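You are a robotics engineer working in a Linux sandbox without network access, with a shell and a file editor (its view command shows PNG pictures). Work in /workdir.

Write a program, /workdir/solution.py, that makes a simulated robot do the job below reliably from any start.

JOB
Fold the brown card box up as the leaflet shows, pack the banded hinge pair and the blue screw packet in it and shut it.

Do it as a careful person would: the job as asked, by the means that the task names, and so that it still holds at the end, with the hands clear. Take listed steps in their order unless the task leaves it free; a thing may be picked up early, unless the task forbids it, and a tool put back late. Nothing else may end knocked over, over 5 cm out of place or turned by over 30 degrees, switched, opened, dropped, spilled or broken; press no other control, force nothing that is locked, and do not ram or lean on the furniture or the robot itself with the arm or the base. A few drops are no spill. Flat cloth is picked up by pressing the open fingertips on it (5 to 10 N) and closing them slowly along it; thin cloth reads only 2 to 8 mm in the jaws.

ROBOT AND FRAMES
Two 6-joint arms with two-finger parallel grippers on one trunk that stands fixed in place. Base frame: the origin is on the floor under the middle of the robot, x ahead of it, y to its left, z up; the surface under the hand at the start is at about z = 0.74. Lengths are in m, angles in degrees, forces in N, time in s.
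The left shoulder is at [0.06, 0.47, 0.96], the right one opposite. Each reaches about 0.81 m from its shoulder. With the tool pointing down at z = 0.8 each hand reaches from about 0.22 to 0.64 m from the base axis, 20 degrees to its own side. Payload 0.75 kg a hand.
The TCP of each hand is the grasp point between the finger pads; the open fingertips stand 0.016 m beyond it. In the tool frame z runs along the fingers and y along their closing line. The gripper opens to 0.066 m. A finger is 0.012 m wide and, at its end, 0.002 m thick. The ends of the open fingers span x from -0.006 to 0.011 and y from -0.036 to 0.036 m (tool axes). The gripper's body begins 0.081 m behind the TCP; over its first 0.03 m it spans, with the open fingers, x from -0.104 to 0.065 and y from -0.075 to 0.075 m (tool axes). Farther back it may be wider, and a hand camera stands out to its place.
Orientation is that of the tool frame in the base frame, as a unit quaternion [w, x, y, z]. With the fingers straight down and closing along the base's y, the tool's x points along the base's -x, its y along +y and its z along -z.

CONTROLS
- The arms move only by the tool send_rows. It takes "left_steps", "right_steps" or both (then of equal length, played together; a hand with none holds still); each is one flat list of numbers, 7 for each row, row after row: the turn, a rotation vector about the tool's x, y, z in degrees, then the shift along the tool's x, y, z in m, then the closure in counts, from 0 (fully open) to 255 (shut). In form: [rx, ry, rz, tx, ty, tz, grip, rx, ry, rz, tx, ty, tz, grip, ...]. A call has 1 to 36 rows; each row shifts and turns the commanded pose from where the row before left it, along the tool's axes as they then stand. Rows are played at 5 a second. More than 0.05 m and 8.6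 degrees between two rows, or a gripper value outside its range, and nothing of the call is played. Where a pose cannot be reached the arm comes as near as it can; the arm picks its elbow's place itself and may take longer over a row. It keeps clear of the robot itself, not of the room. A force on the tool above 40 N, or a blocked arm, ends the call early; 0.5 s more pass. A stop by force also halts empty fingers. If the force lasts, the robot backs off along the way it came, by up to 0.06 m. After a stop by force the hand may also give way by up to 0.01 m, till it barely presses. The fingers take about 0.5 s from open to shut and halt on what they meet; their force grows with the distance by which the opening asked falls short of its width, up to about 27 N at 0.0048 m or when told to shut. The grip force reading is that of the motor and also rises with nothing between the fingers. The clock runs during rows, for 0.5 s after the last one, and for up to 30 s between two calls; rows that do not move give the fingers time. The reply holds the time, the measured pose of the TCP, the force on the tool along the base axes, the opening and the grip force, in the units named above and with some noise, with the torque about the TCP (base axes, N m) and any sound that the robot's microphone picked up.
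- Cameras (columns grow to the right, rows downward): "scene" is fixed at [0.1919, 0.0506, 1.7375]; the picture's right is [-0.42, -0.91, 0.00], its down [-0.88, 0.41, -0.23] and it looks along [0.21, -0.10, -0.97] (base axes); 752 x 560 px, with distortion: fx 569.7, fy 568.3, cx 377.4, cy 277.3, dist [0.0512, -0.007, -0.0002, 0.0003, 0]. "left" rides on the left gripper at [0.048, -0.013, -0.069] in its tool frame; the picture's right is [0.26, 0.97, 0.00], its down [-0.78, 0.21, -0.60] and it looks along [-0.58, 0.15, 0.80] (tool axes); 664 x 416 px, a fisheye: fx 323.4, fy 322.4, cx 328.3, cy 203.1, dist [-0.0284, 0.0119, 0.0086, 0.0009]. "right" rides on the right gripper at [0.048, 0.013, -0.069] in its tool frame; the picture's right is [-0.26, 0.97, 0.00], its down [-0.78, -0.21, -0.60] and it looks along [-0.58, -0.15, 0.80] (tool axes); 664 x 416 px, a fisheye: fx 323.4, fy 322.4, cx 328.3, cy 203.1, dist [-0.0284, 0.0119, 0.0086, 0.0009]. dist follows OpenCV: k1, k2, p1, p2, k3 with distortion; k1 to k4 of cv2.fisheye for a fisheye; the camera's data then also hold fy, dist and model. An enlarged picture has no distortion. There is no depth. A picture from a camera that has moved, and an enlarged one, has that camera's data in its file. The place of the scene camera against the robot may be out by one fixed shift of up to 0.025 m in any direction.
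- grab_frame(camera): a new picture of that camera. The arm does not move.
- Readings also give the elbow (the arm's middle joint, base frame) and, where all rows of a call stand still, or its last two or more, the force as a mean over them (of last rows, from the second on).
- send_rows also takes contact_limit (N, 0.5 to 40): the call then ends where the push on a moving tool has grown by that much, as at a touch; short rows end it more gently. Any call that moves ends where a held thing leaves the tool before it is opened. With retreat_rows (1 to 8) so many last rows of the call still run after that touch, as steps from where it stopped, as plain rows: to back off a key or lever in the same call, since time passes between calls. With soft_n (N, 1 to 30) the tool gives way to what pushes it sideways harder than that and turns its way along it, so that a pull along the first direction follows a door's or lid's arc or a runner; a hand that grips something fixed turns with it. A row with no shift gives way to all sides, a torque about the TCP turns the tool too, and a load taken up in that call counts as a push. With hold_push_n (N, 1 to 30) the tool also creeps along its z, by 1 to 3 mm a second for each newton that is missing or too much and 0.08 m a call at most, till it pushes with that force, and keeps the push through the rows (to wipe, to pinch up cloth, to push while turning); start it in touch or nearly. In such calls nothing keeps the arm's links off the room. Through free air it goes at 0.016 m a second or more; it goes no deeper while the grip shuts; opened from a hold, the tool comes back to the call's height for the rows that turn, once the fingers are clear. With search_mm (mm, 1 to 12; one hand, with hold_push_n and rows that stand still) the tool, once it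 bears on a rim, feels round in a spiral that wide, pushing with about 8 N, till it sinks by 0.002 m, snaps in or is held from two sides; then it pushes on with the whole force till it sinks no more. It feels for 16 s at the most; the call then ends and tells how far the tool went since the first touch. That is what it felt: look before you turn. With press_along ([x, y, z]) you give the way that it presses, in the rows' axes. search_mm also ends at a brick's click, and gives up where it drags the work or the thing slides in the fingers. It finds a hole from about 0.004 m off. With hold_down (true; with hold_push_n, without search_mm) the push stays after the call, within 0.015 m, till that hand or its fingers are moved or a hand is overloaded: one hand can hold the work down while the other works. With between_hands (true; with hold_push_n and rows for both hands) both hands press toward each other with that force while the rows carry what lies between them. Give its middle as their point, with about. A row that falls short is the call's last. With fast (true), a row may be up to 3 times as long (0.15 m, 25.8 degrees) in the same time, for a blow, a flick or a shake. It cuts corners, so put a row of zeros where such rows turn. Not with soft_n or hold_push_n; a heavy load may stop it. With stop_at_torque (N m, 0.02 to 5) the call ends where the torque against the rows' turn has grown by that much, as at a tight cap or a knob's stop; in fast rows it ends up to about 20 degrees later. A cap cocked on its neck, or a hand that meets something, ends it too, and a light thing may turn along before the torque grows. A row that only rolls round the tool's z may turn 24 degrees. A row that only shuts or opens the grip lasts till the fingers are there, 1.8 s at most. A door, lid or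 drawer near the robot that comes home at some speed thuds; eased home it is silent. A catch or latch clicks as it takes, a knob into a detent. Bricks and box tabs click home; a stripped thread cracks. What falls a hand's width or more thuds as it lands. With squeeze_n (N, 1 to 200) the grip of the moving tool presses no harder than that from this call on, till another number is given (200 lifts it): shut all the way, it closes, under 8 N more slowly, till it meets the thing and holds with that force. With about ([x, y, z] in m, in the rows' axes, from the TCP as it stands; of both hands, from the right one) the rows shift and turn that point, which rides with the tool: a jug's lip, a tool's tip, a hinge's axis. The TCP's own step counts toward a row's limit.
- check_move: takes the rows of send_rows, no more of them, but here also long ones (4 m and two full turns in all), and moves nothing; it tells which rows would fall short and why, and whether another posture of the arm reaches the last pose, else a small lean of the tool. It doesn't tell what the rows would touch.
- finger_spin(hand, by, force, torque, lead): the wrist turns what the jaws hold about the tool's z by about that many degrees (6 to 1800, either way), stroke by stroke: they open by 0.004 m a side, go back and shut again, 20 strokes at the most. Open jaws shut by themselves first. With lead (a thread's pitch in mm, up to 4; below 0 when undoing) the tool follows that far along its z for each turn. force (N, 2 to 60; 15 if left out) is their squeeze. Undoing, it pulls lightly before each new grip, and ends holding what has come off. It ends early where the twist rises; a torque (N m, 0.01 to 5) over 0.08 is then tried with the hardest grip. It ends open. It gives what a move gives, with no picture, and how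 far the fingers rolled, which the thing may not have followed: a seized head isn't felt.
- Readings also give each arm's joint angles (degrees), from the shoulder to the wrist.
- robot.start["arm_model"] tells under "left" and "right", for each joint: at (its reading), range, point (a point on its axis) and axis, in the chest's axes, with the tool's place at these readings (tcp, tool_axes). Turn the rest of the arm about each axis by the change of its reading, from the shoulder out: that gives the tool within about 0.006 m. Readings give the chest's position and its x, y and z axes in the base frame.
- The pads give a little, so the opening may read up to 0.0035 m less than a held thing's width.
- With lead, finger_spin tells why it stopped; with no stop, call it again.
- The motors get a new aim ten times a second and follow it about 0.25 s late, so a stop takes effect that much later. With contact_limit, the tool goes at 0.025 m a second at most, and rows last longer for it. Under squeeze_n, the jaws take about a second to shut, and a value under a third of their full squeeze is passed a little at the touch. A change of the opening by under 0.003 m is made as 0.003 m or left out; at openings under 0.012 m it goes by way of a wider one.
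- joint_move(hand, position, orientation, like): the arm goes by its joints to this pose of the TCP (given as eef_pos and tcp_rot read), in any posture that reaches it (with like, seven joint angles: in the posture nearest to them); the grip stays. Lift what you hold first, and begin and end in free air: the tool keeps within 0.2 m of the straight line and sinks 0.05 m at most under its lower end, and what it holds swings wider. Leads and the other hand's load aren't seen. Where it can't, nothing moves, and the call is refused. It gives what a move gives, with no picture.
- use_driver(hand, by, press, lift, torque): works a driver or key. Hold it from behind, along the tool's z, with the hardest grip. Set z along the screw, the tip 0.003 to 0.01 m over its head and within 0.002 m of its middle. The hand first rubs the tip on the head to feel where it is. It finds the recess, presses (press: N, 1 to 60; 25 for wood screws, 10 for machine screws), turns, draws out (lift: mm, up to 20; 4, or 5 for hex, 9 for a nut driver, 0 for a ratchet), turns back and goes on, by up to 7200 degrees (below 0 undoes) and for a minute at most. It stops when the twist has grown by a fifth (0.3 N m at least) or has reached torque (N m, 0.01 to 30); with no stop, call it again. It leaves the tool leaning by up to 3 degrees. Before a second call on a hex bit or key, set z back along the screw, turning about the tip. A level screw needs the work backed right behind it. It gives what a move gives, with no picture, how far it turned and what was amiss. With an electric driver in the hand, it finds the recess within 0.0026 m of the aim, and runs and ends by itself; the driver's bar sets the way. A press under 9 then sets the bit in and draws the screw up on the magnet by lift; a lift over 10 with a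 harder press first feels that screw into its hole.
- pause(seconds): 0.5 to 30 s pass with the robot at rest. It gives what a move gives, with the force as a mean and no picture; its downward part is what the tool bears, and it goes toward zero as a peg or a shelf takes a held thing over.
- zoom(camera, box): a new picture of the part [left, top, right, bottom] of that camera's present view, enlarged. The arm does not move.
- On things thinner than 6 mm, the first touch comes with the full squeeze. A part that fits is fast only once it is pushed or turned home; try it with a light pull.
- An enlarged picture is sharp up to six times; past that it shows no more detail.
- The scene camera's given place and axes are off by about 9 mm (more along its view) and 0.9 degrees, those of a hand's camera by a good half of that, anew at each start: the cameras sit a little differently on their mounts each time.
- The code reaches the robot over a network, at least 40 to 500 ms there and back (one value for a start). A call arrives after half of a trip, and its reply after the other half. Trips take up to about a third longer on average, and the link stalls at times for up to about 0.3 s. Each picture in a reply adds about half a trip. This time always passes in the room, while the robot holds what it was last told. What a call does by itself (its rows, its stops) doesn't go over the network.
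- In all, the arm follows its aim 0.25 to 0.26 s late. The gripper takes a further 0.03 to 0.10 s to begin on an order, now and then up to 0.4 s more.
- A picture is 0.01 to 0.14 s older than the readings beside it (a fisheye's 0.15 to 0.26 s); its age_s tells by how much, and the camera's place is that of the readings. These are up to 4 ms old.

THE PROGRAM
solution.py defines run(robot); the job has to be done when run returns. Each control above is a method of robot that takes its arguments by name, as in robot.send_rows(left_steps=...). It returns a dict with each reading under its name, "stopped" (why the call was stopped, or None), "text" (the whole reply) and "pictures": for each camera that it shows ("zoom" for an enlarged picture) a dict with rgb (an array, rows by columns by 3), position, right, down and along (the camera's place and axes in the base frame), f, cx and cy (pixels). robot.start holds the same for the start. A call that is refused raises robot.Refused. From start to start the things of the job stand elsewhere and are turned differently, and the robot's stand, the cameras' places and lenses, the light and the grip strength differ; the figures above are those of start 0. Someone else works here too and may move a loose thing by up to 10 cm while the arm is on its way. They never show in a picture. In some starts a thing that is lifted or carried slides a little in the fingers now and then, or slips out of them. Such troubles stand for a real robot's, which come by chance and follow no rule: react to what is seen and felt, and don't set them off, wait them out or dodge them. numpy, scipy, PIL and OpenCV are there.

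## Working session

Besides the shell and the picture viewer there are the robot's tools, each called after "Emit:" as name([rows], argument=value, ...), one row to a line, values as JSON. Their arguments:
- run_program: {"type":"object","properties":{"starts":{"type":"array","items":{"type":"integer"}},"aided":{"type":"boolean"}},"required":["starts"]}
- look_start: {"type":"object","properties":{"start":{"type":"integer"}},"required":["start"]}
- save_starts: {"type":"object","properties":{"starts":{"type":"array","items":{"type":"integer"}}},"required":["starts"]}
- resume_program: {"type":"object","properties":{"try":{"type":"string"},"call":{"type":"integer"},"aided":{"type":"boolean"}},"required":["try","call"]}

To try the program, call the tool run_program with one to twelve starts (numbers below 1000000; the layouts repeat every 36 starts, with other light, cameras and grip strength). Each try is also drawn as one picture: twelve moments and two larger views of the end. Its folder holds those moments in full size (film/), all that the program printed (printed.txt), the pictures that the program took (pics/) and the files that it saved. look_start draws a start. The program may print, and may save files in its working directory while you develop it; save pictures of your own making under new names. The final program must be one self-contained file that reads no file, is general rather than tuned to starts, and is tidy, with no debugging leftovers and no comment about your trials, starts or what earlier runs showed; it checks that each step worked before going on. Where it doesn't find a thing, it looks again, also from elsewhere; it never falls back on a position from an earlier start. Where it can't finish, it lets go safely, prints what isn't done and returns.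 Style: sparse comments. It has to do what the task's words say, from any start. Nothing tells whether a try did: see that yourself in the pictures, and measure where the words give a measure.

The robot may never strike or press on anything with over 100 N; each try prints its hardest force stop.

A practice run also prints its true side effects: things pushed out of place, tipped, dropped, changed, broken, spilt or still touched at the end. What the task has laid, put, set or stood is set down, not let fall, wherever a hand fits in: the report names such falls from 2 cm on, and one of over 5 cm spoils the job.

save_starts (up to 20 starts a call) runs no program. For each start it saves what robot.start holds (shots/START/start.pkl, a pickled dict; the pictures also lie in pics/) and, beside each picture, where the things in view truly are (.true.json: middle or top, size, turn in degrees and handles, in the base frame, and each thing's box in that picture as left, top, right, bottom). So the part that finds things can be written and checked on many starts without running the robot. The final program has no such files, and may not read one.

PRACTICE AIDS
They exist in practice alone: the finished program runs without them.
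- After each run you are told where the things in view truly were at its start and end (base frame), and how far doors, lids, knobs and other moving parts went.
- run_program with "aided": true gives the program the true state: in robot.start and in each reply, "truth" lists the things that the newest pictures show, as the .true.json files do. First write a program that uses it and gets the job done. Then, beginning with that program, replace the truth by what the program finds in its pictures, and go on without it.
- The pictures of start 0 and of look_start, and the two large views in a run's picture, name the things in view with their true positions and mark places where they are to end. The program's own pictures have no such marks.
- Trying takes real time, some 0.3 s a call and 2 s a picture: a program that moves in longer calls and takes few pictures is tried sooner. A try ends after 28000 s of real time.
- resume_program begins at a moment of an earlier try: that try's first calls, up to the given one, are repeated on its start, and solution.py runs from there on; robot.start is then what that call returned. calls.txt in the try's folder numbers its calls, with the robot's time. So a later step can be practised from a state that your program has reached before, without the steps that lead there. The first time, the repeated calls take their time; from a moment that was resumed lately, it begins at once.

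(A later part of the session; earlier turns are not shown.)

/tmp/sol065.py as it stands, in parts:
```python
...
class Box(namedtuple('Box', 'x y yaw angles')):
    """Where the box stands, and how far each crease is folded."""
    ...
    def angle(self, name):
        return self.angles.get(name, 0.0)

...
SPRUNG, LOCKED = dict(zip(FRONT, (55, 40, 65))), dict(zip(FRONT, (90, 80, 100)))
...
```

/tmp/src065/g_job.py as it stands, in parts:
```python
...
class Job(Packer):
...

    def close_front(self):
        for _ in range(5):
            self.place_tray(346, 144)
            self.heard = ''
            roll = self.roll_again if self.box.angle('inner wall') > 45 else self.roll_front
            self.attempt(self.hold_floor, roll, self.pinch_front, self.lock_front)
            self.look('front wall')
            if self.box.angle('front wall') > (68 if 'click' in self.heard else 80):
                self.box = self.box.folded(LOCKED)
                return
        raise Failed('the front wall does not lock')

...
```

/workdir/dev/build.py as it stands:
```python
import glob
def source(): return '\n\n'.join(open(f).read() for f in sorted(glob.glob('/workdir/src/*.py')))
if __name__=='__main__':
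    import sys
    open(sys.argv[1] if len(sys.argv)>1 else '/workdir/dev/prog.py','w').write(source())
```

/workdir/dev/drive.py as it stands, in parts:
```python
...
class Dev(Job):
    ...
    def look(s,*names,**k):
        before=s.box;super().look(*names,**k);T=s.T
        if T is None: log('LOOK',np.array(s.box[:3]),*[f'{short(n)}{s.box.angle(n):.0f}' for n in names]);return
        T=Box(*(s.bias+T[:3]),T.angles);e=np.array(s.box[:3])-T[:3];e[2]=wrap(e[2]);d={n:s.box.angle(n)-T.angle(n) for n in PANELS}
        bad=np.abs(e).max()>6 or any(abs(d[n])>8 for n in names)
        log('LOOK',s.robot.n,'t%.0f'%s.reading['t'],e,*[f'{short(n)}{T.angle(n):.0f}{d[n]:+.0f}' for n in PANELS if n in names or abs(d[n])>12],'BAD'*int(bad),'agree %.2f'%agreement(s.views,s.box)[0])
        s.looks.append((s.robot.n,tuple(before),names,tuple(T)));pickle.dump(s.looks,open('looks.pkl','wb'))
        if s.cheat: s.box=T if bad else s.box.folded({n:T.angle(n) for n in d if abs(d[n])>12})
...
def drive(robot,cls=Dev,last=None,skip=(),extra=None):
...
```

```bash
cd /workdir && python - <<'E'
p='src/g_job.py';s=open(p).read()
a='''    def close_front(self):
        for _ in range(5):
'''
b='''    def close_front(self):
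        """Friction alone may keep the wall up for a while; it is locked only where the tabs have clicked."""
        for _ in range(8):
'''
assert a in s;s=s.replace(a,b)
a="""            if self.box.angle('front wall') > (68 if 'click' in self.heard else 80):"""
b="""            if 'click' in self.heard and self.box.angle('front wall') > 68:"""
assert a in s;s=s.replace(a,b)
open(p,'w').write(s)
E
python dev/build.py; cat > solution.py <<'E'
import sys;sys.path.insert(0,'/workdir/dev')
from drive import *
def run(robot): drive(robot,last='fold_front')
E
```

```text
(no output)
```

Emit:
run_program(starts=[311], aided=true)

```text
start 311: the program ran to its end; ended at 1060 s after 379 calls; force stops 0; side effects: none; picture: runs/067_start311/film.png
truly, at the start (base frame, m): brown card box middle [0.41, 0.141, 0.741], turned 32.0 degrees; banded hinge pair middle [0.35, -0.189, 0.749], turned -33.0 degrees; brown card box inside top [0.409, 0.143, 0.743], turned 32.0 degrees; blue screw packet middle [0.552, -0.152, 0.751], turned 17.0 degrees; brown card box back wall middle [0.359, 0.223, 0.741], turned to -0.0 degrees (shut 90.0, open 0.0); brown card box left back ear middle [0.265, 0.164, 0.741], turned to 0.0 degrees (shut 90.0, open 0.0); brown card box lid middle [0.31, 0.301, 0.741], turned to -0.0 degrees (shut 90.0, open 0.0); brown card box right back ear middle [0.454, 0.282, 0.741], turned to 0.0 degrees (shut 90.0, open 0.0); brown card box left side middle [0.316, 0.082, 0.741], turned to -0.0 degrees (shut 90.0, open 0.0); brown card box right side middle [0.505, 0.201, 0.741], turned to -0.0 degrees (shut 90.0, open 0.0); brown card box left lid wing middle [0.223, 0.25, 0.741], turned to 0.0 degrees (shut 90.0, open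 0.0); brown card box right lid wing middle [0.394, 0.357, 0.741], turned to 0.0 degrees (shut 90.0, open 0.0); brown card box front wall middle [0.462, 0.059, 0.741], turned to -0.0 degrees (shut 90.0, open 0.0); steel rod middle [0.337, -0.318, 0.809], turned -90.0 degrees; brown card box lid flap middle [0.264, 0.375, 0.741], turned to 0.0 degrees (shut 90.0, open 0.0); brown card box wall top middle [0.477, 0.035, 0.741], turned to -0.0 degrees (shut 90.0, open 0.0)
truly, at the end (base frame, m): brown card box middle [0.347, 0.145, 0.742], turned -4.0 degrees; banded hinge pair middle [0.35, -0.189, 0.749], turned -33.0 degrees; brown card box inside top [0.348, 0.147, 0.743], turned -4.0 degrees; blue screw packet middle [0.552, -0.152, 0.751], turned 17.0 degrees; brown card box lid flap middle [0.367, 0.42, 0.741], turned to -0.0 degrees (shut 90.0, open 0.0); brown card box wall top middle [0.343, 0.077, 0.792], turned to 80.1 degrees (shut 90.0, open 0.0); steel rod middle [0.337, -0.318, 0.809], turned -90.0 degrees; brown card box left lid wing middle [0.26, 0.343, 0.742], turned to 0.2 degrees (shut 90.0, open 0.0); brown card box front wall middle [0.342, 0.074, 0.767], turned to 89.5 degrees (shut 90.0, open 0.0); brown card box inner wall middle [0.343, 0.081, 0.768], turned to 99.0 degrees (shut 90.0, open 0.0); brown card box lid middle [0.361, 0.333, 0.741], turned to 0.2 degrees (shut 90.0, open 0.0); brass finial middle [0.274, -0.318, 0.769], turned -90.0 degrees; lugged wing middle [0.405, -0.354, 0.805], turned 90.0 degrees; brown card box right lid wing middle [0.462, 0.329, 0.742], turned to 0.2 degrees (shut 90.0, open 0.0); black coil spring middle [0.337, -0.378, 0.791], turned -90.0 degrees; parts board middle [0.339, -0.348, 0.765], turned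 -90.0 degrees
truly, parts that move: brown card box back wall turns from 90 (shut) to 0 (open) degrees: -0 at the start, -1.4 to 0.7 on the way, -0.2 at the end; brown card box left back ear turns from 90 (shut) to 0 (open) degrees: 0 at the start, -49.2 to 150.1 on the way, 88.8 at the end; brown card box lid turns from 90 (shut) to 0 (open) degrees: -0 at the start, -0.4 to 0.2 on the way, 0.2 at the end; brown card box right back ear turns from 90 (shut) to 0 (open) degrees: 0 at the start, -42.7 to 157 on the way, 93.9 at the end; brown card box left side turns from 90 (shut) to 0 (open) degrees: -0 at the start, -0 to 152 on the way, 88.8 at the end; brown card box right side turns from 90 (shut) to 0 (open) degrees: -0 at the start, -0 to 151.9 on the way, 88.8 at the end; brown card box left lid wing turns from 90 (shut) to 0 (open) degrees: 0 at the start, 0 to 0.2 on the way, 0.2 at the end; brown card box right lid wing turns from 90 (shut) to 0 (open) degrees: 0 at the start, 0 to 0.3 on the way, 0.2 at the end
DONE fold_front t1059
```

```bash
cd /workdir && cat > dev/resume.txt <<'E'
fold_front@067_start311 444 1224.0
fold_front@067_start311 403 1115.4
fold_front@067_start311 360 1000.0
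E
cat > solution.py <<'E'
import sys;sys.path.insert(0,'/workdir/dev')
from drive import *
class D(Dev):
    def fold_front(s):
        s.box=Box(346,144,-2,{**s.box.angles,**SPRUNG})
        s.look('front wall')
        s.close_front()
def run(robot): drive(robot,D,last='fold_front')
E
```

```text
(no output)
```

Emit:
resume_program(try="066_start311", call=444, aided=true)

```text
start 311: the program ran to its end; ended at 1311 s after 37 calls; force stops 0; side effects: none; picture: runs/068_start311/film.png
truly, at the start (base frame, m): brown card box middle [0.41, 0.141, 0.741], turned 32.0 degrees; banded hinge pair middle [0.35, -0.189, 0.749], turned -33.0 degrees; brown card box inside top [0.409, 0.143, 0.743], turned 32.0 degrees; blue screw packet middle [0.552, -0.152, 0.751], turned 17.0 degrees; brown card box back wall middle [0.359, 0.223, 0.741], turned to -0.0 degrees (shut 90.0, open 0.0); brown card box left back ear middle [0.265, 0.164, 0.741], turned to 0.0 degrees (shut 90.0, open 0.0); brown card box lid middle [0.31, 0.301, 0.741], turned to -0.0 degrees (shut 90.0, open 0.0); brown card box right back ear middle [0.454, 0.282, 0.741], turned to 0.0 degrees (shut 90.0, open 0.0); brown card box left side middle [0.316, 0.082, 0.741], turned to -0.0 degrees (shut 90.0, open 0.0); brown card box right side middle [0.505, 0.201, 0.741], turned to -0.0 degrees (shut 90.0, open 0.0); brown card box left lid wing middle [0.223, 0.25, 0.741], turned to 0.0 degrees (shut 90.0, open 0.0); brown card box right lid wing middle [0.394, 0.357, 0.741], turned to 0.0 degrees (shut 90.0, open 0.0); brown card box front wall middle [0.462, 0.059, 0.741], turned to -0.0 degrees (shut 90.0, open 0.0); steel rod middle [0.337, -0.318, 0.809],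 turned -90.0 degrees; brown card box lid flap middle [0.264, 0.375, 0.741], turned to 0.0 degrees (shut 90.0, open 0.0); brown card box wall top middle [0.477, 0.035, 0.741], turned to -0.0 degrees (shut 90.0, open 0.0)
truly, at the end (base frame, m): brown card box middle [0.346, 0.145, 0.742], turned 0.0 degrees; banded hinge pair middle [0.35, -0.189, 0.749], turned -33.0 degrees; brown card box inside top [0.346, 0.147, 0.743], turned 0.0 degrees; blue screw packet middle [0.552, -0.152, 0.751], turned 17.0 degrees; brown card box lid flap middle [0.348, 0.421, 0.742], turned to 0.1 degrees (shut 90.0, open 0.0); brown card box wall top middle [0.346, 0.077, 0.792], turned to 82.8 degrees (shut 90.0, open 0.0); steel rod middle [0.337, -0.318, 0.809], turned -90.0 degrees; brown card box front wall middle [0.346, 0.073, 0.767], turned to 89.5 degrees (shut 90.0, open 0.0); brown card box inner wall middle [0.346, 0.081, 0.768], turned to 96.3 degrees (shut 90.0, open 0.0); brown card box left lid wing middle [0.246, 0.337, 0.742], turned to 0.1 degrees (shut 90.0, open 0.0); brown card box lid middle [0.347, 0.334, 0.742], turned to 0.0 degrees (shut 90.0, open 0.0); brass finial middle [0.274, -0.318, 0.769], turned -90.0 degrees; lugged wing middle [0.405, -0.354, 0.805], turned 90.0 degrees; brown card box right lid wing middle [0.448, 0.336, 0.742], turned to 0.3 degrees (shut 90.0, open 0.0); black coil spring middle [0.337, -0.378, 0.791], turned -90.0 degrees; parts board middle [0.339, -0.348, 0.765], turned -90.0 degrees
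truly, parts that move: brown card box back wall turns from 90 (shut) to 0 (open) degrees: -0 at the start, -1.4 to 1.9 on the way, -0.1 at the end; brown card box left back ear turns from 90 (shut) to 0 (open) degrees: 0 at the start, -20.2 to 148.2 on the way, 87 at the end; brown card box lid turns from 90 (shut) to 0 (open) degrees: -0 at the start, -0.7 to 1.8 on the way, 0 at the end; brown card box right back ear turns from 90 (shut) to 0 (open) degrees: 0 at the start, -49.3 to 152.2 on the way, 89.7 at the end; brown card box left side turns from 90 (shut) to 0 (open) degrees: -0 at the start, -0 to 142.9 on the way, 88.9 at the end; brown card box right side turns from 90 (shut) to 0 (open) degrees: -0 at the start, -0 to 151.7 on the way, 90.1 at the end; brown card box left lid wing turns from 90 (shut) to 0 (open) degrees: 0 at the start, 0 to 0.2 on the way, 0.1 at the end; brown card box right lid wing turns from 90 (shut) to 0 (open) degrees: 0 at the start, 0 to 0.3 on the way, 0.3 at the end
DONE fold_front t1310
```

```bash
cd /workdir; cut -c1-170 runs/068_start311/log.txt | grep -v -E ' (hold|slide|tow|release)/'
```

```text
## fold_front 444 t1224
445 look/sw |l e[-51,-36,-5] F[4,0,0] w66/0 |r e[-50,-33,-2] F[3,5,1] w66/0 nbe87 fw90 wt70 nfe90 iw108 @348,142,0.0
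LOOK 448 t1227 [-0.1 -0.5 -0.5] fw90+8 wt70-30 iw108-43 BAD agree 0.92
452 roll_again/sw |r e[2,2,1] F[-1,-4,1] w66/0 @349,142,-0.5
453 roll_again/mo |r e[1,-2,0] F[-2,-4,2] w66/0 @349,142,-0.5
454 roll_again/mo |r e[0,1,1] F[-2,-4,0] w66/0 @349,142,-0.5
455 roll_again/mo |r e[-4,-4,-12] F[-2,-2,2] w51/0 @349,142,-0.5
456 roll_again/mo |r e[-4,-3,-12] F[-1,-1,2] w45/0 @349,142,-0.5
457 roll_again/mo |r e[-4,-4,-9] F[-4,-5,1] w30/0 @349,142,-0.5
458 roll_again/mo |r e[-3,-1,-5] F[-3,-7,0] w20/0 @349,142,-0.5
459 roll_again/mo |r e[-2,0,-3] F[-3,-10,3] w12/2 @349,142,-0.5
460 pinch_front/mo |r e[-1,1,-1] F[-2,-8,4] w22/2 @349,142,-0.5
461 pinch_front/mo |r e[-1,1,-2] F[1,2,0] w10/11 @349,142,-0.5
462 lock_front/mo |l e[1,1,-3] F[2,-2,-3] w0/18 @349,143,-0.4
463 lock_front/mo |l e[2,0,-1] F[-3,3,2] w0/18 @349,143,-0.6
464 lock_front/mo |l e[-1,0,0] F[1,0,2] w0/17 @349,143,-0.4
465 lock_front/mo |l e[-1,1,3] F[5,-4,30] w0/17 @348,144,-0.2
466 lock_front/mo |r e[-1,2,1] F[0,1,-3] w10/9 @348,144,-0.2
467 lock_front/mo |l e[-3,1,-1] F[1,1,-2] w0/17 @347,144,-0.4
468 lock_front/mo |l e[-3,1,2] F[5,-5,31] w0/18 @347,144,0.0
469 lock_front/mo |r e[-1,2,2] F[0,2,-1] w9/23 @347,144,0.0
470 lock_front/mo |l e[-4,2,-1] F[0,0,0] w0/18 @347,144,-0.4
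471 lock_front/mo |l e[-4,1,2] F[3,-4,31] w0/18 fbe90 wt74 iw106 @346,145,-0.2
472 lock_front/mo |r e[0,2,2] F[2,6,0] w9/7 wt84 iw97 @346,145,0.0 !heard: click, click
473 lock_front/mo |l e[-4,2,-2] F[0,2,-1] w0/17 @346,145,-0.4
474 lock_front/mo |l e[-3,0,-1] F[3,-3,-4] w0/18 @346,145,-0.4
475 lock_front/mo |l e[-3,1,-1] F[4,-2,-2] w0/18 @346,146,-0.4
478 look/sw |l e[-6,0,-2] F[4,1,0] w66/0 |r e[-1,0,-1] F[4,4,0] w66/0 @346,145,0.0
LOOK 481 t1310 [-0.  -0.  -0.3] fw90-1  agree 0.97
```

```bash
cd /workdir && python dev/build.py solution.py && cp solution.py /tmp/sol069.py && rm -rf /tmp/src069 && cp -r src /tmp/src069 && diff /tmp/sol065.py solution.py
```

```text
1545c1545,1546
<         for _ in range(5):
---
>         """Friction alone may keep the wall up for a while; it is locked only where the tabs have clicked."""
>         for _ in range(8):
1551c1552
<             if self.box.angle('front wall') > (68 if 'click' in self.heard else 80):
---
>             if 'click' in self.heard and self.box.angle('front wall') > 68:
```

Emit:
run_program(starts=[313,314,315,316,317,318,319,320,321,322,323,347], aided=false)

```text
start 313: the program ran to its end; ended at 1672 s after 653 calls; force stops 0; side effects: none; picture: runs/069_start313/film.png
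truly, at the start (base frame, m): brown card box middle [0.354, 0.162, 0.741], turned 1.0 degrees; banded hinge pair middle [0.326, -0.119, 0.749], turned -51.0 degrees; brown card box inside top [0.354, 0.164, 0.743], turned 1.0 degrees; blue screw packet middle [0.49, -0.056, 0.751], turned 145.0 degrees; steel rod middle [0.337, -0.268, 0.809], turned -90.0 degrees; brown card box inner wall middle [0.358, 0.009, 0.741], turned to -0.0 degrees (shut 90.0, open 0.0); lugged wing middle [0.405, -0.304, 0.805], turned 90.0 degrees; brown card box wall top middle [0.357, 0.037, 0.741], turned to -0.0 degrees (shut 90.0, open 0.0); brown card box back wall middle [0.352, 0.259, 0.741], turned to -0.0 degrees (shut 90.0, open 0.0); brass finial middle [0.274, -0.268, 0.769], turned -90.0 degrees; brown card box front wall middle [0.356, 0.065, 0.741], turned to -0.0 degrees (shut 90.0, open 0.0); brown card box right side middle [0.466, 0.164, 0.741], turned to -0.0 degrees (shut 90.0, open 0.0); brown card box right back ear middle [0.463, 0.261, 0.741], turned to 0.0 degrees (shut 90.0, open 0.0); black coil spring middle [0.337, -0.328, 0.791], turned -90.0 degrees; brown card box left side middle [0.243, 0.159, 0.741], turned to -0.0 degrees (shut 90.0, open 0.0); brown card box left back ear middle [0.24, 0.255, 0.741], turned to 0.0 degrees (shut 90.0, open 0.0)
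truly, at the end (base frame, m): brown card box middle [0.334, 0.094, 0.741], turned 1.0 degrees; brown card box inside top [0.334, 0.096, 0.743], turned 1.0 degrees; steel rod middle [0.337, -0.268, 0.809], turned -90.0 degrees; brass finial middle [0.274, -0.268, 0.769], turned -90.0 degrees; brown card box wall top middle [0.335, 0.026, 0.792], turned to 78.8 degrees (shut 90.0, open 0.0); lugged wing middle [0.405, -0.304, 0.805], turned 90.0 degrees; black coil spring middle [0.337, -0.328, 0.791], turned -90.0 degrees; brown card box front wall middle [0.335, 0.022, 0.767], turned to 89.5 degrees (shut 90.0, open 0.0); brown card box left front ear middle [0.277, 0.025, 0.767], turned to 89.6 degrees (shut 90.0, open 0.0); brown card box inner wall middle [0.335, 0.029, 0.768], turned to 100.3 degrees (shut 90.0, open 0.0); brown card box lid flap middle [0.335, 0.034, 0.766], turned to 85.4 degrees (shut 90.0, open 0.0); parts board middle [0.339, -0.298, 0.765], turned -90.0 degrees; brass tension collar middle [0.274, -0.328, 0.755], turned -90.0 degrees; brown card box lid middle [0.334, 0.101, 0.789], turned to 94.4 degrees (shut 90.0, open 0.0); brown card box left side middle [0.247, 0.093, 0.767], turned to 89.6 degrees (shut 90.0, open 0.0); brown card box left lid wing middle [0.254, 0.098, 0.77], turned to 95.6 degrees (shut 90.0, open 0.0)
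truly, parts that move: brown card box inner wall turns from 90 (shut) to 0 (open) degrees: -0 at the start, -0 to 127.1 on the way, 100.3 at the end; brown card box wall top turns from 90 (shut) to 0 (open) degrees: -0 at the start, -0 to 81 on the way, 78.8 at the end; brown card box back wall turns from 90 (shut) to 0 (open) degrees: -0 at the start, -1.1 to 90.6 on the way, 87.6 at the end; brown card box front wall turns from 90 (shut) to 0 (open) degrees: -0 at the start, -0.3 to 90.6 on the way, 89.5 at the end; brown card box right side turns from 90 (shut) to 0 (open) degrees: -0 at the start, -0 to 149.2 on the way, 88.7 at the end; brown card box right back ear turns from 90 (shut) to 0 (open) degrees: 0 at the start, -39.7 to 156.6 on the way, 89.6 at the end; brown card box left side turns from 90 (shut) to 0 (open) degrees: -0 at the start, -0 to 153.9 on the way, 89.6 at the end; brown card box left back ear turns from 90 (shut) to 0 (open) degrees: 0 at the start, -56.2 to 148.3 on the way, 89.4 at the end
The box is folded, packed and shut.

start 314: the program ran to its end; ended at 1846 s after 699 calls; force stops 0; side effects: none; picture: runs/069_start314/film.png
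truly, at the start (base frame, m): brown card box middle [0.408, 0.164, 0.741], turned -37.0 degrees; banded hinge pair middle [0.373, -0.064, 0.749], turned 170.0 degrees; brown card box inside top [0.409, 0.165, 0.743], turned -37.0 degrees; blue screw packet middle [0.497, -0.115, 0.751], turned 2.0 degrees; steel rod middle [0.437, -0.218, 0.809], turned -90.0 degrees; brass finial middle [0.374, -0.218, 0.769], turned -90.0 degrees; black coil spring middle [0.437, -0.278, 0.791], turned -90.0 degrees; brown card box left side middle [0.318, 0.23, 0.741], turned to -0.0 degrees (shut 90.0, open 0.0); lugged wing middle [0.505, -0.254, 0.805], turned 90.0 degrees; brass tension collar middle [0.374, -0.278, 0.755], turned -90.0 degrees; brown card box back wall middle [0.465, 0.241, 0.741], turned to -0.0 degrees (shut 90.0, open 0.0); brown card box left back ear middle [0.375, 0.307, 0.741], turned to 0.0 degrees (shut 90.0, open 0.0); brown card box inner wall middle [0.316, 0.041, 0.741], turned to -0.0 degrees (shut 90.0, open 0.0); brown card box front wall middle [0.35, 0.086, 0.741], turned to -0.0 degrees (shut 90.0, open 0.0); brown card box left front ear middle [0.26, 0.152, 0.741], turned to -0.0 degrees (shut 90.0, open 0.0); parts board middle [0.439, -0.248, 0.765], turned -90.0 degrees
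truly, at the end (base frame, m): brown card box middle [0.335, 0.092, 0.741], turned 0.0 degrees; brown card box inside top [0.335, 0.093, 0.743], turned 0.0 degrees; steel rod middle [0.437, -0.218, 0.809], turned -90.0 degrees; brass finial middle [0.374, -0.218, 0.769], turned -90.0 degrees; brown card box wall top middle [0.335, 0.023, 0.792], turned to 78.5 degrees (shut 90.0, open 0.0); brown card box left front ear middle [0.278, 0.023, 0.767], turned to 89.6 degrees (shut 90.0, open 0.0); brown card box front wall middle [0.335, 0.02, 0.767], turned to 89.6 degrees (shut 90.0, open 0.0); brown card box inner wall middle [0.335, 0.027, 0.768], turned to 100.6 degrees (shut 90.0, open 0.0); brown card box lid flap middle [0.335, 0.031, 0.766], turned to 85.4 degrees (shut 90.0, open 0.0); brass tension collar middle [0.374, -0.278, 0.755], turned -90.0 degrees; black coil spring middle [0.437, -0.278, 0.791], turned -90.0 degrees; parts board middle [0.439, -0.248, 0.765], turned -90.0 degrees; lugged wing middle [0.505, -0.254, 0.805], turned 90.0 degrees; brown card box lid middle [0.335, 0.099, 0.789], turned to 94.4 degrees (shut 90.0, open 0.0); brown card box left side middle [0.249, 0.092, 0.767], turned to 89.6 degrees (shut 90.0, open 0.0); brown card box left lid wing middle [0.256, 0.097, 0.77], turned to 98.1 degrees (shut 90.0, open 0.0)
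truly, parts that move: brown card box left side turns from 90 (shut) to 0 (open) degrees: -0 at the start, -0 to 149.5 on the way, 89.6 at the end; brown card box back wall turns from 90 (shut) to 0 (open) degrees: -0 at the start, -1 to 90.6 on the way, 87.7 at the end; brown card box left back ear turns from 90 (shut) to 0 (open) degrees: 0 at the start, -40.3 to 151.1 on the way, 89.4 at the end; brown card box inner wall turns from 90 (shut) to 0 (open) degrees: -0 at the start, -0.1 to 130.4 on the way, 100.6 at the end; brown card box front wall turns from 90 (shut) to 0 (open) degrees: -0 at the start, -1.3 to 90.5 on the way, 89.6 at the end; brown card box left front ear turns from 90 (shut) to 0 (open) degrees: -0 at the start, -40.3 to 150.5 on the way, 89.6 at the end; brown card box left lid wing turns from 90 (shut) to 0 (open) degrees: 0 at the start, 0 to 163.8 on the way, 98.1 at the end; brown card box lid turns from 90 (shut) to 0 (open) degrees: -0 at the start, -0.5 to 94.4 on the way, 94.4 at the end
The box is folded, packed and shut.

start 315: the program ran to its end; ended at 1888 s after 715 calls; force stops 0; side effects: none; picture: runs/069_start315/film.png
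truly, at the start (base frame, m): brown card box middle [0.423, 0.286, 0.741], turned -9.0 degrees; banded hinge pair middle [0.354, -0.014, 0.749], turned 120.0 degrees; brown card box inside top [0.423, 0.287, 0.743], turned -9.0 degrees; blue screw packet middle [0.511, -0.075, 0.751], turned 29.0 degrees; steel rod middle [0.387, -0.168, 0.809], turned -90.0 degrees; brass finial middle [0.324, -0.168, 0.769], turned -90.0 degrees; lugged wing middle [0.455, -0.204, 0.805], turned 90.0 degrees; brown card box left side middle [0.312, 0.302, 0.741], turned to -0.0 degrees (shut 90.0, open 0.0); brown card box inner wall middle [0.4, 0.134, 0.741], turned to -0.0 degrees (shut 90.0, open 0.0); black coil spring middle [0.387, -0.228, 0.791], turned -90.0 degrees; parts board middle [0.389, -0.198, 0.765], turned -90.0 degrees; brown card box left back ear middle [0.327, 0.398, 0.741], turned to 0.0 degrees (shut 90.0, open 0.0); brown card box left front ear middle [0.298, 0.206, 0.741], turned to -0.0 degrees (shut 90.0, open 0.0); brown card box wall top middle [0.404, 0.162, 0.741], turned to -0.0 degrees (shut 90.0, open 0.0); brown card box front wall middle [0.408, 0.19, 0.741], turned to -0.0 degrees (shut 90.0, open 0.0); brown card box back wall middle [0.437, 0.381, 0.741], turned to -0.0 degrees (shut 90.0, open 0.0)
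truly, at the end (base frame, m): brown card box middle [0.338, 0.095, 0.741], turned 0.0 degrees; brown card box inside top [0.338, 0.097, 0.743], turned 0.0 degrees; steel rod middle [0.387, -0.168, 0.809], turned -90.0 degrees; brass finial middle [0.324, -0.168, 0.769], turned -90.0 degrees; black coil spring middle [0.387, -0.228, 0.791], turned -90.0 degrees; lugged wing middle [0.455, -0.204, 0.805], turned 90.0 degrees; brass tension collar middle [0.324, -0.228, 0.755], turned -90.0 degrees; brown card box wall top middle [0.338, 0.026, 0.792], turned to 83.2 degrees (shut 90.0, open 0.0); parts board middle [0.389, -0.198, 0.765], turned -90.0 degrees; brown card box front wall middle [0.338, 0.023, 0.767], turned to 89.5 degrees (shut 90.0, open 0.0); brown card box inner wall middle [0.338, 0.03, 0.768], turned to 95.9 degrees (shut 90.0, open 0.0); brown card box lid flap middle [0.338, 0.035, 0.766], turned to 85.3 degrees (shut 90.0, open 0.0); brown card box lid middle [0.338, 0.102, 0.789], turned to 94.5 degrees (shut 90.0, open 0.0); brown card box left lid wing middle [0.258, 0.1, 0.77], turned to 96.2 degrees (shut 90.0, open 0.0); brown card box left side middle [0.252, 0.095, 0.767], turned to 90.6 degrees (shut 90.0, open 0.0); brown card box right lid wing middle [0.418, 0.099, 0.77], turned to 98.3 degrees (shut 90.0, open 0.0)
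truly, parts that move: brown card box left side turns from 90 (shut) to 0 (open) degrees: -0 at the start, -0 to 150.9 on the way, 90.6 at the end; brown card box inner wall turns from 90 (shut) to 0 (open) degrees: -0 at the start, -0.2 to 115.5 on the way, 95.9 at the end; brown card box left back ear turns from 90 (shut) to 0 (open) degrees: 0 at the start, -47.3 to 150.2 on the way, 89.5 at the end; brown card box left front ear turns from 90 (shut) to 0 (open) degrees: -0 at the start, -47.3 to 149.4 on the way, 89.6 at the end; brown card box wall top turns from 90 (shut) to 0 (open) degrees: -0 at the start, -0.3 to 97 on the way, 83.2 at the end; brown card box front wall turns from 90 (shut) to 0 (open) degrees: -0 at the start, -0.3 to 90.6 on the way, 89.5 at the end; brown card box back wall turns from 90 (shut) to 0 (open) degrees: -0 at the start, -1.3 to 90.6 on the way, 87.6 at the end; brown card box left lid wing turns from 90 (shut) to 0 (open) degrees: 0 at the start, 0 to 161.6 on the way, 96.2 at the end
The box is folded, packed and shut.

start 316: the program ran to its end; ended at 1655 s after 639 calls; force stops 0; side effects: none; picture: runs/069_start316/film.png
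truly, at the start (base frame, m): brown card box middle [0.384, 0.073, 0.741], turned 14.0 degrees; banded hinge pair middle [0.418, -0.193, 0.749], turned -124.0 degrees; brown card box inside top [0.384, 0.075, 0.743], turned 14.0 degrees; blue screw packet middle [0.531, -0.117, 0.751], turned 57.0 degrees; brown card box left front ear middle [0.299, -0.048, 0.741], turned to -0.0 degrees (shut 90.0, open 0.0); brown card box inner wall middle [0.421, -0.076, 0.741], turned to -0.0 degrees (shut 90.0, open 0.0); brown card box wall top middle [0.414, -0.049, 0.741], turned to -0.0 degrees (shut 90.0, open 0.0); steel rod middle [0.437, -0.318, 0.809], turned -90.0 degrees; brown card box front wall middle [0.407, -0.021, 0.741], turned to -0.0 degrees (shut 90.0, open 0.0); brass finial middle [0.374, -0.318, 0.769], turned -90.0 degrees; brown card box back wall middle [0.361, 0.167, 0.741], turned to -0.0 degrees (shut 90.0, open 0.0); brown card box left side middle [0.276, 0.046, 0.741], turned to -0.0 degrees (shut 90.0, open 0.0); brown card box left back ear middle [0.253, 0.14, 0.741], turned to 0.0 degrees (shut 90.0, open 0.0); brown card box lid middle [0.339, 0.256, 0.741], turned to -0.0 degrees (shut 90.0, open 0.0); black coil spring middle [0.437, -0.378, 0.791], turned -90.0 degrees; brown card box left lid wing middle [0.24, 0.235, 0.741], turned to 0.0 degrees (shut 90.0, open 0.0)
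truly, at the end (base frame, m): brown card box middle [0.338, 0.093, 0.741], turned 0.0 degrees; brown card box inside top [0.338, 0.095, 0.743], turned 0.0 degrees; brown card box wall top middle [0.338, 0.025, 0.792], turned to 78.2 degrees (shut 90.0, open 0.0); brown card box front wall middle [0.338, 0.022, 0.767], turned to 89.6 degrees (shut 90.0, open 0.0); brown card box left front ear middle [0.281, 0.025, 0.767], turned to 89.6 degrees (shut 90.0, open 0.0); steel rod middle [0.437, -0.318, 0.809], turned -90.0 degrees; brown card box inner wall middle [0.338, 0.029, 0.768], turned to 100.8 degrees (shut 90.0, open 0.0); brass finial middle [0.374, -0.318, 0.769], turned -90.0 degrees; brown card box lid flap middle [0.338, 0.033, 0.766], turned to 85.4 degrees (shut 90.0, open 0.0); brown card box lid middle [0.338, 0.1, 0.789], turned to 94.4 degrees (shut 90.0, open 0.0); brown card box left lid wing middle [0.258, 0.098, 0.77], turned to 97.3 degrees (shut 90.0, open 0.0); brown card box left side middle [0.251, 0.093, 0.767], turned to 89.6 degrees (shut 90.0, open 0.0); black coil spring middle [0.437, -0.378, 0.791], turned -90.0 degrees; parts board middle [0.439, -0.348, 0.765], turned -90.0 degrees; lugged wing middle [0.505, -0.354, 0.805], turned 90.0 degrees; brown card box right lid wing middle [0.417, 0.098, 0.77], turned to 98.9 degrees (shut 90.0, open 0.0)
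truly, parts that move: brown card box left front ear turns from 90 (shut) to 0 (open) degrees: -0 at the start, -49.5 to 150.3 on the way, 89.6 at the end; brown card box inner wall turns from 90 (shut) to 0 (open) degrees: -0 at the start, -0 to 126.2 on the way, 100.8 at the end; brown card box wall top turns from 90 (shut) to 0 (open) degrees: -0 at the start, -0 to 80.3 on the way, 78.2 at the end; brown card box front wall turns from 90 (shut) to 0 (open) degrees: -0 at the start, -0.2 to 90.5 on the way, 89.6 at the end; brown card box back wall turns from 90 (shut) to 0 (open) degrees: -0 at the start, -1.3 to 90.6 on the way, 87.6 at the end; brown card box left side turns from 90 (shut) to 0 (open) degrees: -0 at the start, -0 to 152 on the way, 89.6 at the end; brown card box left back ear turns from 90 (shut) to 0 (open) degrees: 0 at the start, -49.5 to 150.2 on the way, 89.7 at the end; brown card box lid turns from 90 (shut) to 0 (open) degrees: -0 at the start, -0.6 to 94.4 on the way, 94.4 at the end
The box is folded, packed and shut.

start 317: the program ran to its end; ended at 1880 s after 669 calls; force stops 0; side effects: none; picture: runs/069_start317/film.png
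truly, at the start (base frame, m): brown card box middle [0.429, 0.18, 0.741], turned -2.0 degrees; banded hinge pair middle [0.362, -0.092, 0.749], turned 96.0 degrees; brown card box inside top [0.43, 0.181, 0.743], turned -2.0 degrees; blue screw packet middle [0.49, -0.106, 0.751], turned 77.0 degrees; brown card box back wall middle [0.432, 0.276, 0.741], turned to -0.0 degrees (shut 90.0, open 0.0); brown card box left back ear middle [0.321, 0.279, 0.741], turned to 0.0 degrees (shut 90.0, open 0.0); brown card box left side middle [0.318, 0.183, 0.741], turned to -0.0 degrees (shut 90.0, open 0.0); brown card box lid middle [0.435, 0.368, 0.741], turned to -0.0 degrees (shut 90.0, open 0.0); brown card box left lid wing middle [0.334, 0.374, 0.741], turned to 0.0 degrees (shut 90.0, open 0.0); brown card box right back ear middle [0.544, 0.272, 0.741], turned to 0.0 degrees (shut 90.0, open 0.0); brown card box right side middle [0.541, 0.176, 0.741], turned to -0.0 degrees (shut 90.0, open 0.0); brown card box front wall middle [0.427, 0.083, 0.741], turned to -0.0 degrees (shut 90.0, open 0.0); brown card box left front ear middle [0.315, 0.085, 0.741], turned to -0.0 degrees (shut 90.0, open 0.0); brown card box right lid wing middle [0.536, 0.368, 0.741], turned to 0.0 degrees (shut 90.0, open 0.0); brown card box lid flap middle [0.438, 0.455, 0.741], turned to 0.0 degrees (shut 90.0, open 0.0); brown card box wall top middle [0.426, 0.054, 0.741], turned to -0.0 degrees (shut 90.0, open 0.0)
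truly, at the end (base frame, m): brown card box middle [0.345, 0.093, 0.741], turned 0.0 degrees; brown card box inside top [0.345, 0.095, 0.743], turned 0.0 degrees; brass finial middle [0.374, -0.218, 0.769], turned -90.0 degrees; steel rod middle [0.437, -0.218, 0.809], turned -90.0 degrees; brown card box wall top middle [0.345, 0.025, 0.792], turned to 79.1 degrees (shut 90.0, open 0.0); brass tension collar middle [0.374, -0.278, 0.755], turned -90.0 degrees; brown card box left front ear middle [0.288, 0.025, 0.767], turned to 89.6 degrees (shut 90.0, open 0.0); black coil spring middle [0.437, -0.278, 0.791], turned -90.0 degrees; brown card box front wall middle [0.345, 0.022, 0.767], turned to 89.5 degrees (shut 90.0, open 0.0); brown card box inner wall middle [0.345, 0.029, 0.768], turned to 99.9 degrees (shut 90.0, open 0.0); brown card box lid flap middle [0.345, 0.033, 0.764], turned to 84.6 degrees (shut 90.0, open 0.0); parts board middle [0.439, -0.248, 0.765], turned -90.0 degrees; lugged wing middle [0.505, -0.254, 0.805], turned 90.0 degrees; brown card box lid middle [0.345, 0.1, 0.788], turned to 95.1 degrees (shut 90.0, open 0.0); brown card box left side middle [0.258, 0.093, 0.767], turned to 89.7 degrees (shut 90.0, open 0.0); brown card box left lid wing middle [0.265, 0.098, 0.769], turned to 98.1 degrees (shut 90.0, open 0.0)
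truly, parts that move: brown card box back wall turns from 90 (shut) to 0 (open) degrees: -0 at the start, -1.3 to 90.5 on the way, 87.7 at the end; brown card box left back ear turns from 90 (shut) to 0 (open) degrees: 0 at the start, -46.8 to 150.6 on the way, 89.4 at the end; brown card box left side turns from 90 (shut) to 0 (open) degrees: -0 at the start, -0 to 151.2 on the way, 89.7 at the end; brown card box lid turns from 90 (shut) to 0 (open) degrees: -0 at the start, -0.6 to 95.1 on the way, 95.1 at the end; brown card box left lid wing turns from 90 (shut) to 0 (open) degrees: 0 at the start, 0 to 165.2 on the way, 98.1 at the end; brown card box right back ear turns from 90 (shut) to 0 (open) degrees: 0 at the start, -46.9 to 154.8 on the way, 89.5 at the end; brown card box right side turns from 90 (shut) to 0 (open) degrees: -0 at the start, -0 to 151 on the way, 89 at the end; brown card box front wall turns from 90 (shut) to 0 (open) degrees: -0 at the start, -0.3 to 90.6 on the way, 89.5 at the end
The box is folded, packed and shut.

start 318: the program ran to its end; ended at 1785 s after 694 calls; force stops 0; side effects: none; picture: runs/069_start318/film.png
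truly, at the start (base frame, m): brown card box middle [0.441, 0.088, 0.741], turned -15.0 degrees; banded hinge pair middle [0.335, -0.25, 0.749], turned -150.0 degrees; brown card box inside top [0.442, 0.09, 0.743], turned -15.0 degrees; blue screw packet middle [0.554, -0.116, 0.751], turned 135.0 degrees; brown card box inner wall middle [0.4, -0.059, 0.741], turned to -0.0 degrees (shut 90.0, open 0.0); brown card box left side middle [0.334, 0.118, 0.741], turned to -0.0 degrees (shut 90.0, open 0.0); brown card box wall top middle [0.408, -0.032, 0.741], turned to -0.0 degrees (shut 90.0, open 0.0); brown card box left front ear middle [0.308, 0.024, 0.741], turned to -0.0 degrees (shut 90.0, open 0.0); steel rod middle [0.437, -0.368, 0.809], turned -90.0 degrees; brown card box front wall middle [0.415, -0.005, 0.741], turned to -0.0 degrees (shut 90.0, open 0.0); brown card box left back ear middle [0.359, 0.211, 0.741], turned to 0.0 degrees (shut 90.0, open 0.0); brass finial middle [0.374, -0.368, 0.769], turned -90.0 degrees; brown card box right front ear middle [0.523, -0.035, 0.741], turned to -0.0 degrees (shut 90.0, open 0.0); brown card box back wall middle [0.467, 0.182, 0.741], turned to -0.0 degrees (shut 90.0, open 0.0); lugged wing middle [0.505, -0.404, 0.805], turned 90.0 degrees; black coil spring middle [0.437, -0.428, 0.791], turned -90.0 degrees
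truly, at the end (base frame, m): brown card box middle [0.335, 0.098, 0.741], turned 1.0 degrees; brown card box inside top [0.334, 0.1, 0.743], turned 1.0 degrees; brown card box wall top middle [0.336, 0.03, 0.792], turned to 75.4 degrees (shut 90.0, open 0.0); brown card box front wall middle [0.336, 0.027, 0.767], turned to 89.6 degrees (shut 90.0, open 0.0); brown card box inner wall middle [0.336, 0.034, 0.769], turned to 103.5 degrees (shut 90.0, open 0.0); brown card box lid flap middle [0.336, 0.038, 0.764], turned to 84.6 degrees (shut 90.0, open 0.0); brown card box lid middle [0.334, 0.105, 0.788], turned to 95.2 degrees (shut 90.0, open 0.0); steel rod middle [0.437, -0.368, 0.809], turned -90.0 degrees; brass finial middle [0.374, -0.368, 0.769], turned -90.0 degrees; brown card box left side middle [0.248, 0.097, 0.767], turned to 89.8 degrees (shut 90.0, open 0.0); brown card box left lid wing middle [0.255, 0.102, 0.769], turned to 96.9 degrees (shut 90.0, open 0.0); brown card box right lid wing middle [0.414, 0.105, 0.769], turned to 97.1 degrees (shut 90.0, open 0.0); brown card box right side middle [0.421, 0.1, 0.767], turned to 89.9 degrees (shut 90.0, open 0.0); brown card box back wall middle [0.333, 0.171, 0.767], turned to 87.7 degrees (shut 90.0, open 0.0); brown card box left back ear middle [0.275, 0.166, 0.767], turned to 89.4 degrees (shut 90.0, open 0.0); black coil spring middle [0.437, -0.428, 0.791], turned -90.0 degrees
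truly, parts that move: brown card box inner wall turns from 90 (shut) to 0 (open) degrees: -0 at the start, -0 to 134.3 on the way, 103.5 at the end; brown card box left side turns from 90 (shut) to 0 (open) degrees: -0 at the start, -0 to 146.1 on the way, 89.8 at the end; brown card box wall top turns from 90 (shut) to 0 (open) degrees: -0 at the start, -0.9 to 80.2 on the way, 75.4 at the end; brown card box left front ear turns from 90 (shut) to 0 (open) degrees: -0 at the start, -27.9 to 147.9 on the way, 89.6 at the end; brown card box front wall turns from 90 (shut) to 0 (open) degrees: -0 at the start, -0.3 to 90.5 on the way, 89.6 at the end; brown card box left back ear turns from 90 (shut) to 0 (open) degrees: 0 at the start, -27.9 to 149.6 on the way, 89.4 at the end; brown card box right front ear turns from 90 (shut) to 0 (open) degrees: -0 at the start, -40.7 to 156.5 on the way, 89.6 at the end; brown card box back wall turns from 90 (shut) to 0 (open) degrees: -0 at the start, -1.2 to 90.6 on the way, 87.7 at the end
The box is folded, packed and shut.

start 319: the program ran to its end; ended at 2034 s after 709 calls; force stops 0; side effects: none; picture: runs/069_start319/film.png
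truly, at the start (base frame, m): brown card box middle [0.303, 0.281, 0.741], turned 17.0 degrees; banded hinge pair middle [0.512, -0.091, 0.749], turned -127.0 degrees; brown card box inside top [0.303, 0.282, 0.743], turned 17.0 degrees; blue screw packet middle [0.379, -0.063, 0.751], turned -82.0 degrees; steel rod middle [0.337, -0.168, 0.809], turned -90.0 degrees; lugged wing middle [0.405, -0.204, 0.805], turned 90.0 degrees; brass finial middle [0.274, -0.168, 0.769], turned -90.0 degrees; black coil spring middle [0.337, -0.228, 0.791], turned -90.0 degrees; parts board middle [0.339, -0.198, 0.765], turned -90.0 degrees; brown card box right side middle [0.41, 0.313, 0.741], turned to -0.0 degrees (shut 90.0, open 0.0); brown card box inner wall middle [0.348, 0.134, 0.741], turned to -0.0 degrees (shut 90.0, open 0.0); brown card box right back ear middle [0.382, 0.405, 0.741], turned to 0.0 degrees (shut 90.0, open 0.0); brass tension collar middle [0.274, -0.228, 0.755], turned -90.0 degrees; brown card box right front ear middle [0.438, 0.219, 0.741], turned to -0.0 degrees (shut 90.0, open 0.0); brown card box wall top middle [0.34, 0.161, 0.741], turned to -0.0 degrees (shut 90.0, open 0.0); brown card box back wall middle [0.276, 0.373, 0.741], turned to -0.0 degrees (shut 90.0, open 0.0)
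truly, at the end (base frame, m): brown card box middle [0.34, 0.091, 0.741], turned -1.0 degrees; brown card box inside top [0.34, 0.093, 0.743], turned -1.0 degrees; steel rod middle [0.337, -0.168, 0.809], turned -90.0 degrees; black coil spring middle [0.337, -0.228, 0.791], turned -90.0 degrees; lugged wing middle [0.405, -0.204, 0.805], turned 90.0 degrees; brass finial middle [0.274, -0.168, 0.769], turned -90.0 degrees; brass tension collar middle [0.274, -0.228, 0.755], turned -90.0 degrees; parts board middle [0.339, -0.198, 0.765], turned -90.0 degrees; brown card box wall top middle [0.338, 0.023, 0.792], turned to 79.7 degrees (shut 90.0, open 0.0); brown card box front wall middle [0.338, 0.02, 0.767], turned to 89.5 degrees (shut 90.0, open 0.0); brown card box left front ear middle [0.281, 0.024, 0.767], turned to 89.6 degrees (shut 90.0, open 0.0); brown card box inner wall middle [0.339, 0.027, 0.768], turned to 99.3 degrees (shut 90.0, open 0.0); brown card box lid flap middle [0.339, 0.031, 0.769], turned to 86.4 degrees (shut 90.0, open 0.0); brown card box lid middle [0.34, 0.098, 0.79], turned to 93.4 degrees (shut 90.0, open 0.0); brown card box left lid wing middle [0.26, 0.097, 0.772], turned to 96.6 degrees (shut 90.0, open 0.0); brown card box left side middle [0.253, 0.093, 0.767], turned to 89.4 degrees (shut 90.0, open 0.0)
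truly, parts that move: brown card box right side turns from 90 (shut) to 0 (open) degrees: -0 at the start, -0 to 153.5 on the way, 90.4 at the end; brown card box inner wall turns from 90 (shut) to 0 (open) degrees: -0 at the start, -0 to 126.4 on the way, 99.3 at the end; brown card box right back ear turns from 90 (shut) to 0 (open) degrees: 0 at the start, -54.1 to 158.1 on the way, 89.5 at the end; brown card box right front ear turns from 90 (shut) to 0 (open) degrees: -0 at the start, -54.1 to 159.4 on the way, 89.6 at the end; brown card box wall top turns from 90 (shut) to 0 (open) degrees: -0 at the start, -1.4 to 82.1 on the way, 79.7 at the end; brown card box back wall turns from 90 (shut) to 0 (open) degrees: -0 at the start, -1.6 to 90.6 on the way, 87.6 at the end; brown card box lid turns from 90 (shut) to 0 (open) degrees: -0 at the start, -0.5 to 93.4 on the way, 93.4 at the end; brown card box right lid wing turns from 90 (shut) to 0 (open) degrees: 0 at the start, 0 to 165.7 on the way, 98.9 at the end
The box is folded, packed and shut.

start 320: the program ran to its end; ended at 1911 s after 674 calls; force stops 0; side effects: none; picture: runs/069_start320/film.png
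truly, at the start (base frame, m): brown card box middle [0.396, 0.185, 0.741], turned 23.0 degrees; banded hinge pair middle [0.372, -0.084, 0.749], turned -11.0 degrees; brown card box inside top [0.395, 0.187, 0.743], turned 23.0 degrees; blue screw packet middle [0.604, -0.105, 0.751], turned 156.0 degrees; steel rod middle [0.437, -0.722, 0.809], turned -90.0 degrees; brown card box right back ear middle [0.46, 0.318, 0.741], turned to 0.0 degrees (shut 90.0, open 0.0); black coil spring middle [0.437, -0.662, 0.791], turned -90.0 degrees; brown card box right lid wing middle [0.412, 0.401, 0.741], turned to 0.0 degrees (shut 90.0, open 0.0); lugged wing middle [0.505, -0.686, 0.805], turned -90.0 degrees; brown card box right side middle [0.498, 0.229, 0.741], turned to -0.0 degrees (shut 90.0, open 0.0); brown card box back wall middle [0.357, 0.274, 0.741], turned to -0.0 degrees (shut 90.0, open 0.0); brown card box lid middle [0.321, 0.358, 0.741], turned to -0.0 degrees (shut 90.0, open 0.0); parts board middle [0.439, -0.692, 0.765], turned -90.0 degrees; twin barrel middle [0.374, -0.47, 0.78], turned -90.0 degrees; brown card box lid flap middle [0.287, 0.438, 0.741], turned to 0.0 degrees (shut 90.0, open 0.0); brown card box right front ear middle [0.537, 0.14, 0.741], turned to -0.0 degrees (shut 90.0, open 0.0)
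truly, at the end (base frame, m): brown card box middle [0.345, 0.093, 0.741], turned 0.0 degrees; steel rod middle [0.437, -0.218, 0.809], turned -90.0 degrees; brass finial middle [0.374, -0.218, 0.769], turned -90.0 degrees; brown card box wall top middle [0.345, 0.024, 0.792], turned to 79.9 degrees (shut 90.0, open 0.0); brown card box left front ear middle [0.288, 0.024, 0.767], turned to 89.6 degrees (shut 90.0, open 0.0); brown card box front wall middle [0.345, 0.021, 0.767], turned to 89.5 degrees (shut 90.0, open 0.0); brown card box inner wall middle [0.345, 0.028, 0.768], turned to 99.1 degrees (shut 90.0, open 0.0); brown card box lid flap middle [0.345, 0.033, 0.766], turned to 85.5 degrees (shut 90.0, open 0.0); black coil spring middle [0.437, -0.278, 0.791], turned -90.0 degrees; brass tension collar middle [0.374, -0.278, 0.755], turned -90.0 degrees; brown card box right front ear middle [0.402, 0.025, 0.767], turned to 89.6 degrees (shut 90.0, open 0.0); parts board middle [0.439, -0.248, 0.765], turned -90.0 degrees; lugged wing middle [0.505, -0.254, 0.805], turned 90.0 degrees; brown card box lid middle [0.345, 0.1, 0.789], turned to 94.3 degrees (shut 90.0, open 0.0); brown card box left side middle [0.258, 0.092, 0.767], turned to 89.5 degrees (shut 90.0, open 0.0); brown card box left lid wing middle [0.265, 0.097, 0.77], turned to 98.0 degrees (shut 90.0, open 0.0)
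truly, parts that move: brown card box right back ear turns from 90 (shut) to 0 (open) degrees: 0 at the start, -48 to 155 on the way, 89.6 at the end; brown card box right lid wing turns from 90 (shut) to 0 (open) degrees: 0 at the start, 0 to 167.6 on the way, 100.2 at the end; brown card box right side turns from 90 (shut) to 0 (open) degrees: -0 at the start, -0 to 151.5 on the way, 89.6 at the end; brown card box back wall turns from 90 (shut) to 0 (open) degrees: -0 at the start, -1.3 to 90.5 on the way, 87.6 at the end; brown card box lid turns from 90 (shut) to 0 (open) degrees: -0 at the start, -0.7 to 94.3 on the way, 94.3 at the end; brown card box lid flap turns from 90 (shut) to 0 (open) degrees: 0 at the start, 0 to 124.1 on the way, 85.5 at the end; brown card box right front ear turns from 90 (shut) to 0 (open) degrees: -0 at the start, -48 to 155.6 on the way, 89.6 at the end; brown card box left lid wing turns from 90 (shut) to 0 (open) degrees: 0 at the start, 0 to 163.9 on the way, 98 at the end
The box is folded, packed and shut.

start 321: the program ran to its end; ended at 2068 s after 677 calls; force stops 1, the hardest at 40 N; side effects: none; picture: runs/069_start321/film.png
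truly, at the start (base frame, m): brown card box middle [0.399, 0.129, 0.741], turned -17.0 degrees; banded hinge pair middle [0.374, -0.119, 0.749], turned 165.0 degrees; brown card box inside top [0.399, 0.131, 0.743], turned -17.0 degrees; blue screw packet middle [0.618, -0.204, 0.751], turned -18.0 degrees; steel rod middle [0.437, -0.318, 0.809], turned -90.0 degrees; brass finial middle [0.374, -0.318, 0.769], turned -90.0 degrees; brown card box left side middle [0.291, 0.161, 0.741], turned to -0.0 degrees (shut 90.0, open 0.0); brown card box inner wall middle [0.355, -0.017, 0.741], turned to -0.0 degrees (shut 90.0, open 0.0); brown card box left back ear middle [0.319, 0.253, 0.741], turned to 0.0 degrees (shut 90.0, open 0.0); brown card box left front ear middle [0.264, 0.068, 0.741], turned to -0.0 degrees (shut 90.0, open 0.0); brown card box wall top middle [0.363, 0.009, 0.741], turned to -0.0 degrees (shut 90.0, open 0.0); brown card box back wall middle [0.426, 0.222, 0.741], turned to -0.0 degrees (shut 90.0, open 0.0); brown card box front wall middle [0.371, 0.037, 0.741], turned to -0.0 degrees (shut 90.0, open 0.0); black coil spring middle [0.437, -0.378, 0.791], turned -90.0 degrees; lugged wing middle [0.505, -0.354, 0.805], turned 90.0 degrees; brass tension collar middle [0.374, -0.378, 0.755], turned -90.0 degrees
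truly, at the end (base frame, m): brown card box middle [0.34, 0.093, 0.741], turned 0.0 degrees; brown card box inside top [0.34, 0.095, 0.743], turned 0.0 degrees; brown card box wall top middle [0.341, 0.025, 0.792], turned to 80.0 degrees (shut 90.0, open 0.0); brown card box front wall middle [0.341, 0.021, 0.767], turned to 89.5 degrees (shut 90.0, open 0.0); brown card box left front ear middle [0.283, 0.025, 0.767], turned to 89.6 degrees (shut 90.0, open 0.0); brown card box inner wall middle [0.341, 0.029, 0.768], turned to 99.1 degrees (shut 90.0, open 0.0); brown card box lid flap middle [0.341, 0.033, 0.764], turned to 84.6 degrees (shut 90.0, open 0.0); steel rod middle [0.437, -0.318, 0.809], turned -90.0 degrees; brass finial middle [0.374, -0.318, 0.769], turned -90.0 degrees; brown card box lid middle [0.34, 0.1, 0.788], turned to 95.1 degrees (shut 90.0, open 0.0); brown card box left side middle [0.254, 0.093, 0.767], turned to 89.7 degrees (shut 90.0, open 0.0); brown card box left lid wing middle [0.261, 0.098, 0.769], turned to 96.6 degrees (shut 90.0, open 0.0); black coil spring middle [0.437, -0.378, 0.791], turned -90.0 degrees; brown card box right lid wing middle [0.42, 0.098, 0.769], turned to 97.7 degrees (shut 90.0, open 0.0); brown card box right side middle [0.427, 0.094, 0.767], turned to 90.6 degrees (shut 90.0, open 0.0); parts board middle [0.439, -0.348, 0.765], turned -90.0 degrees
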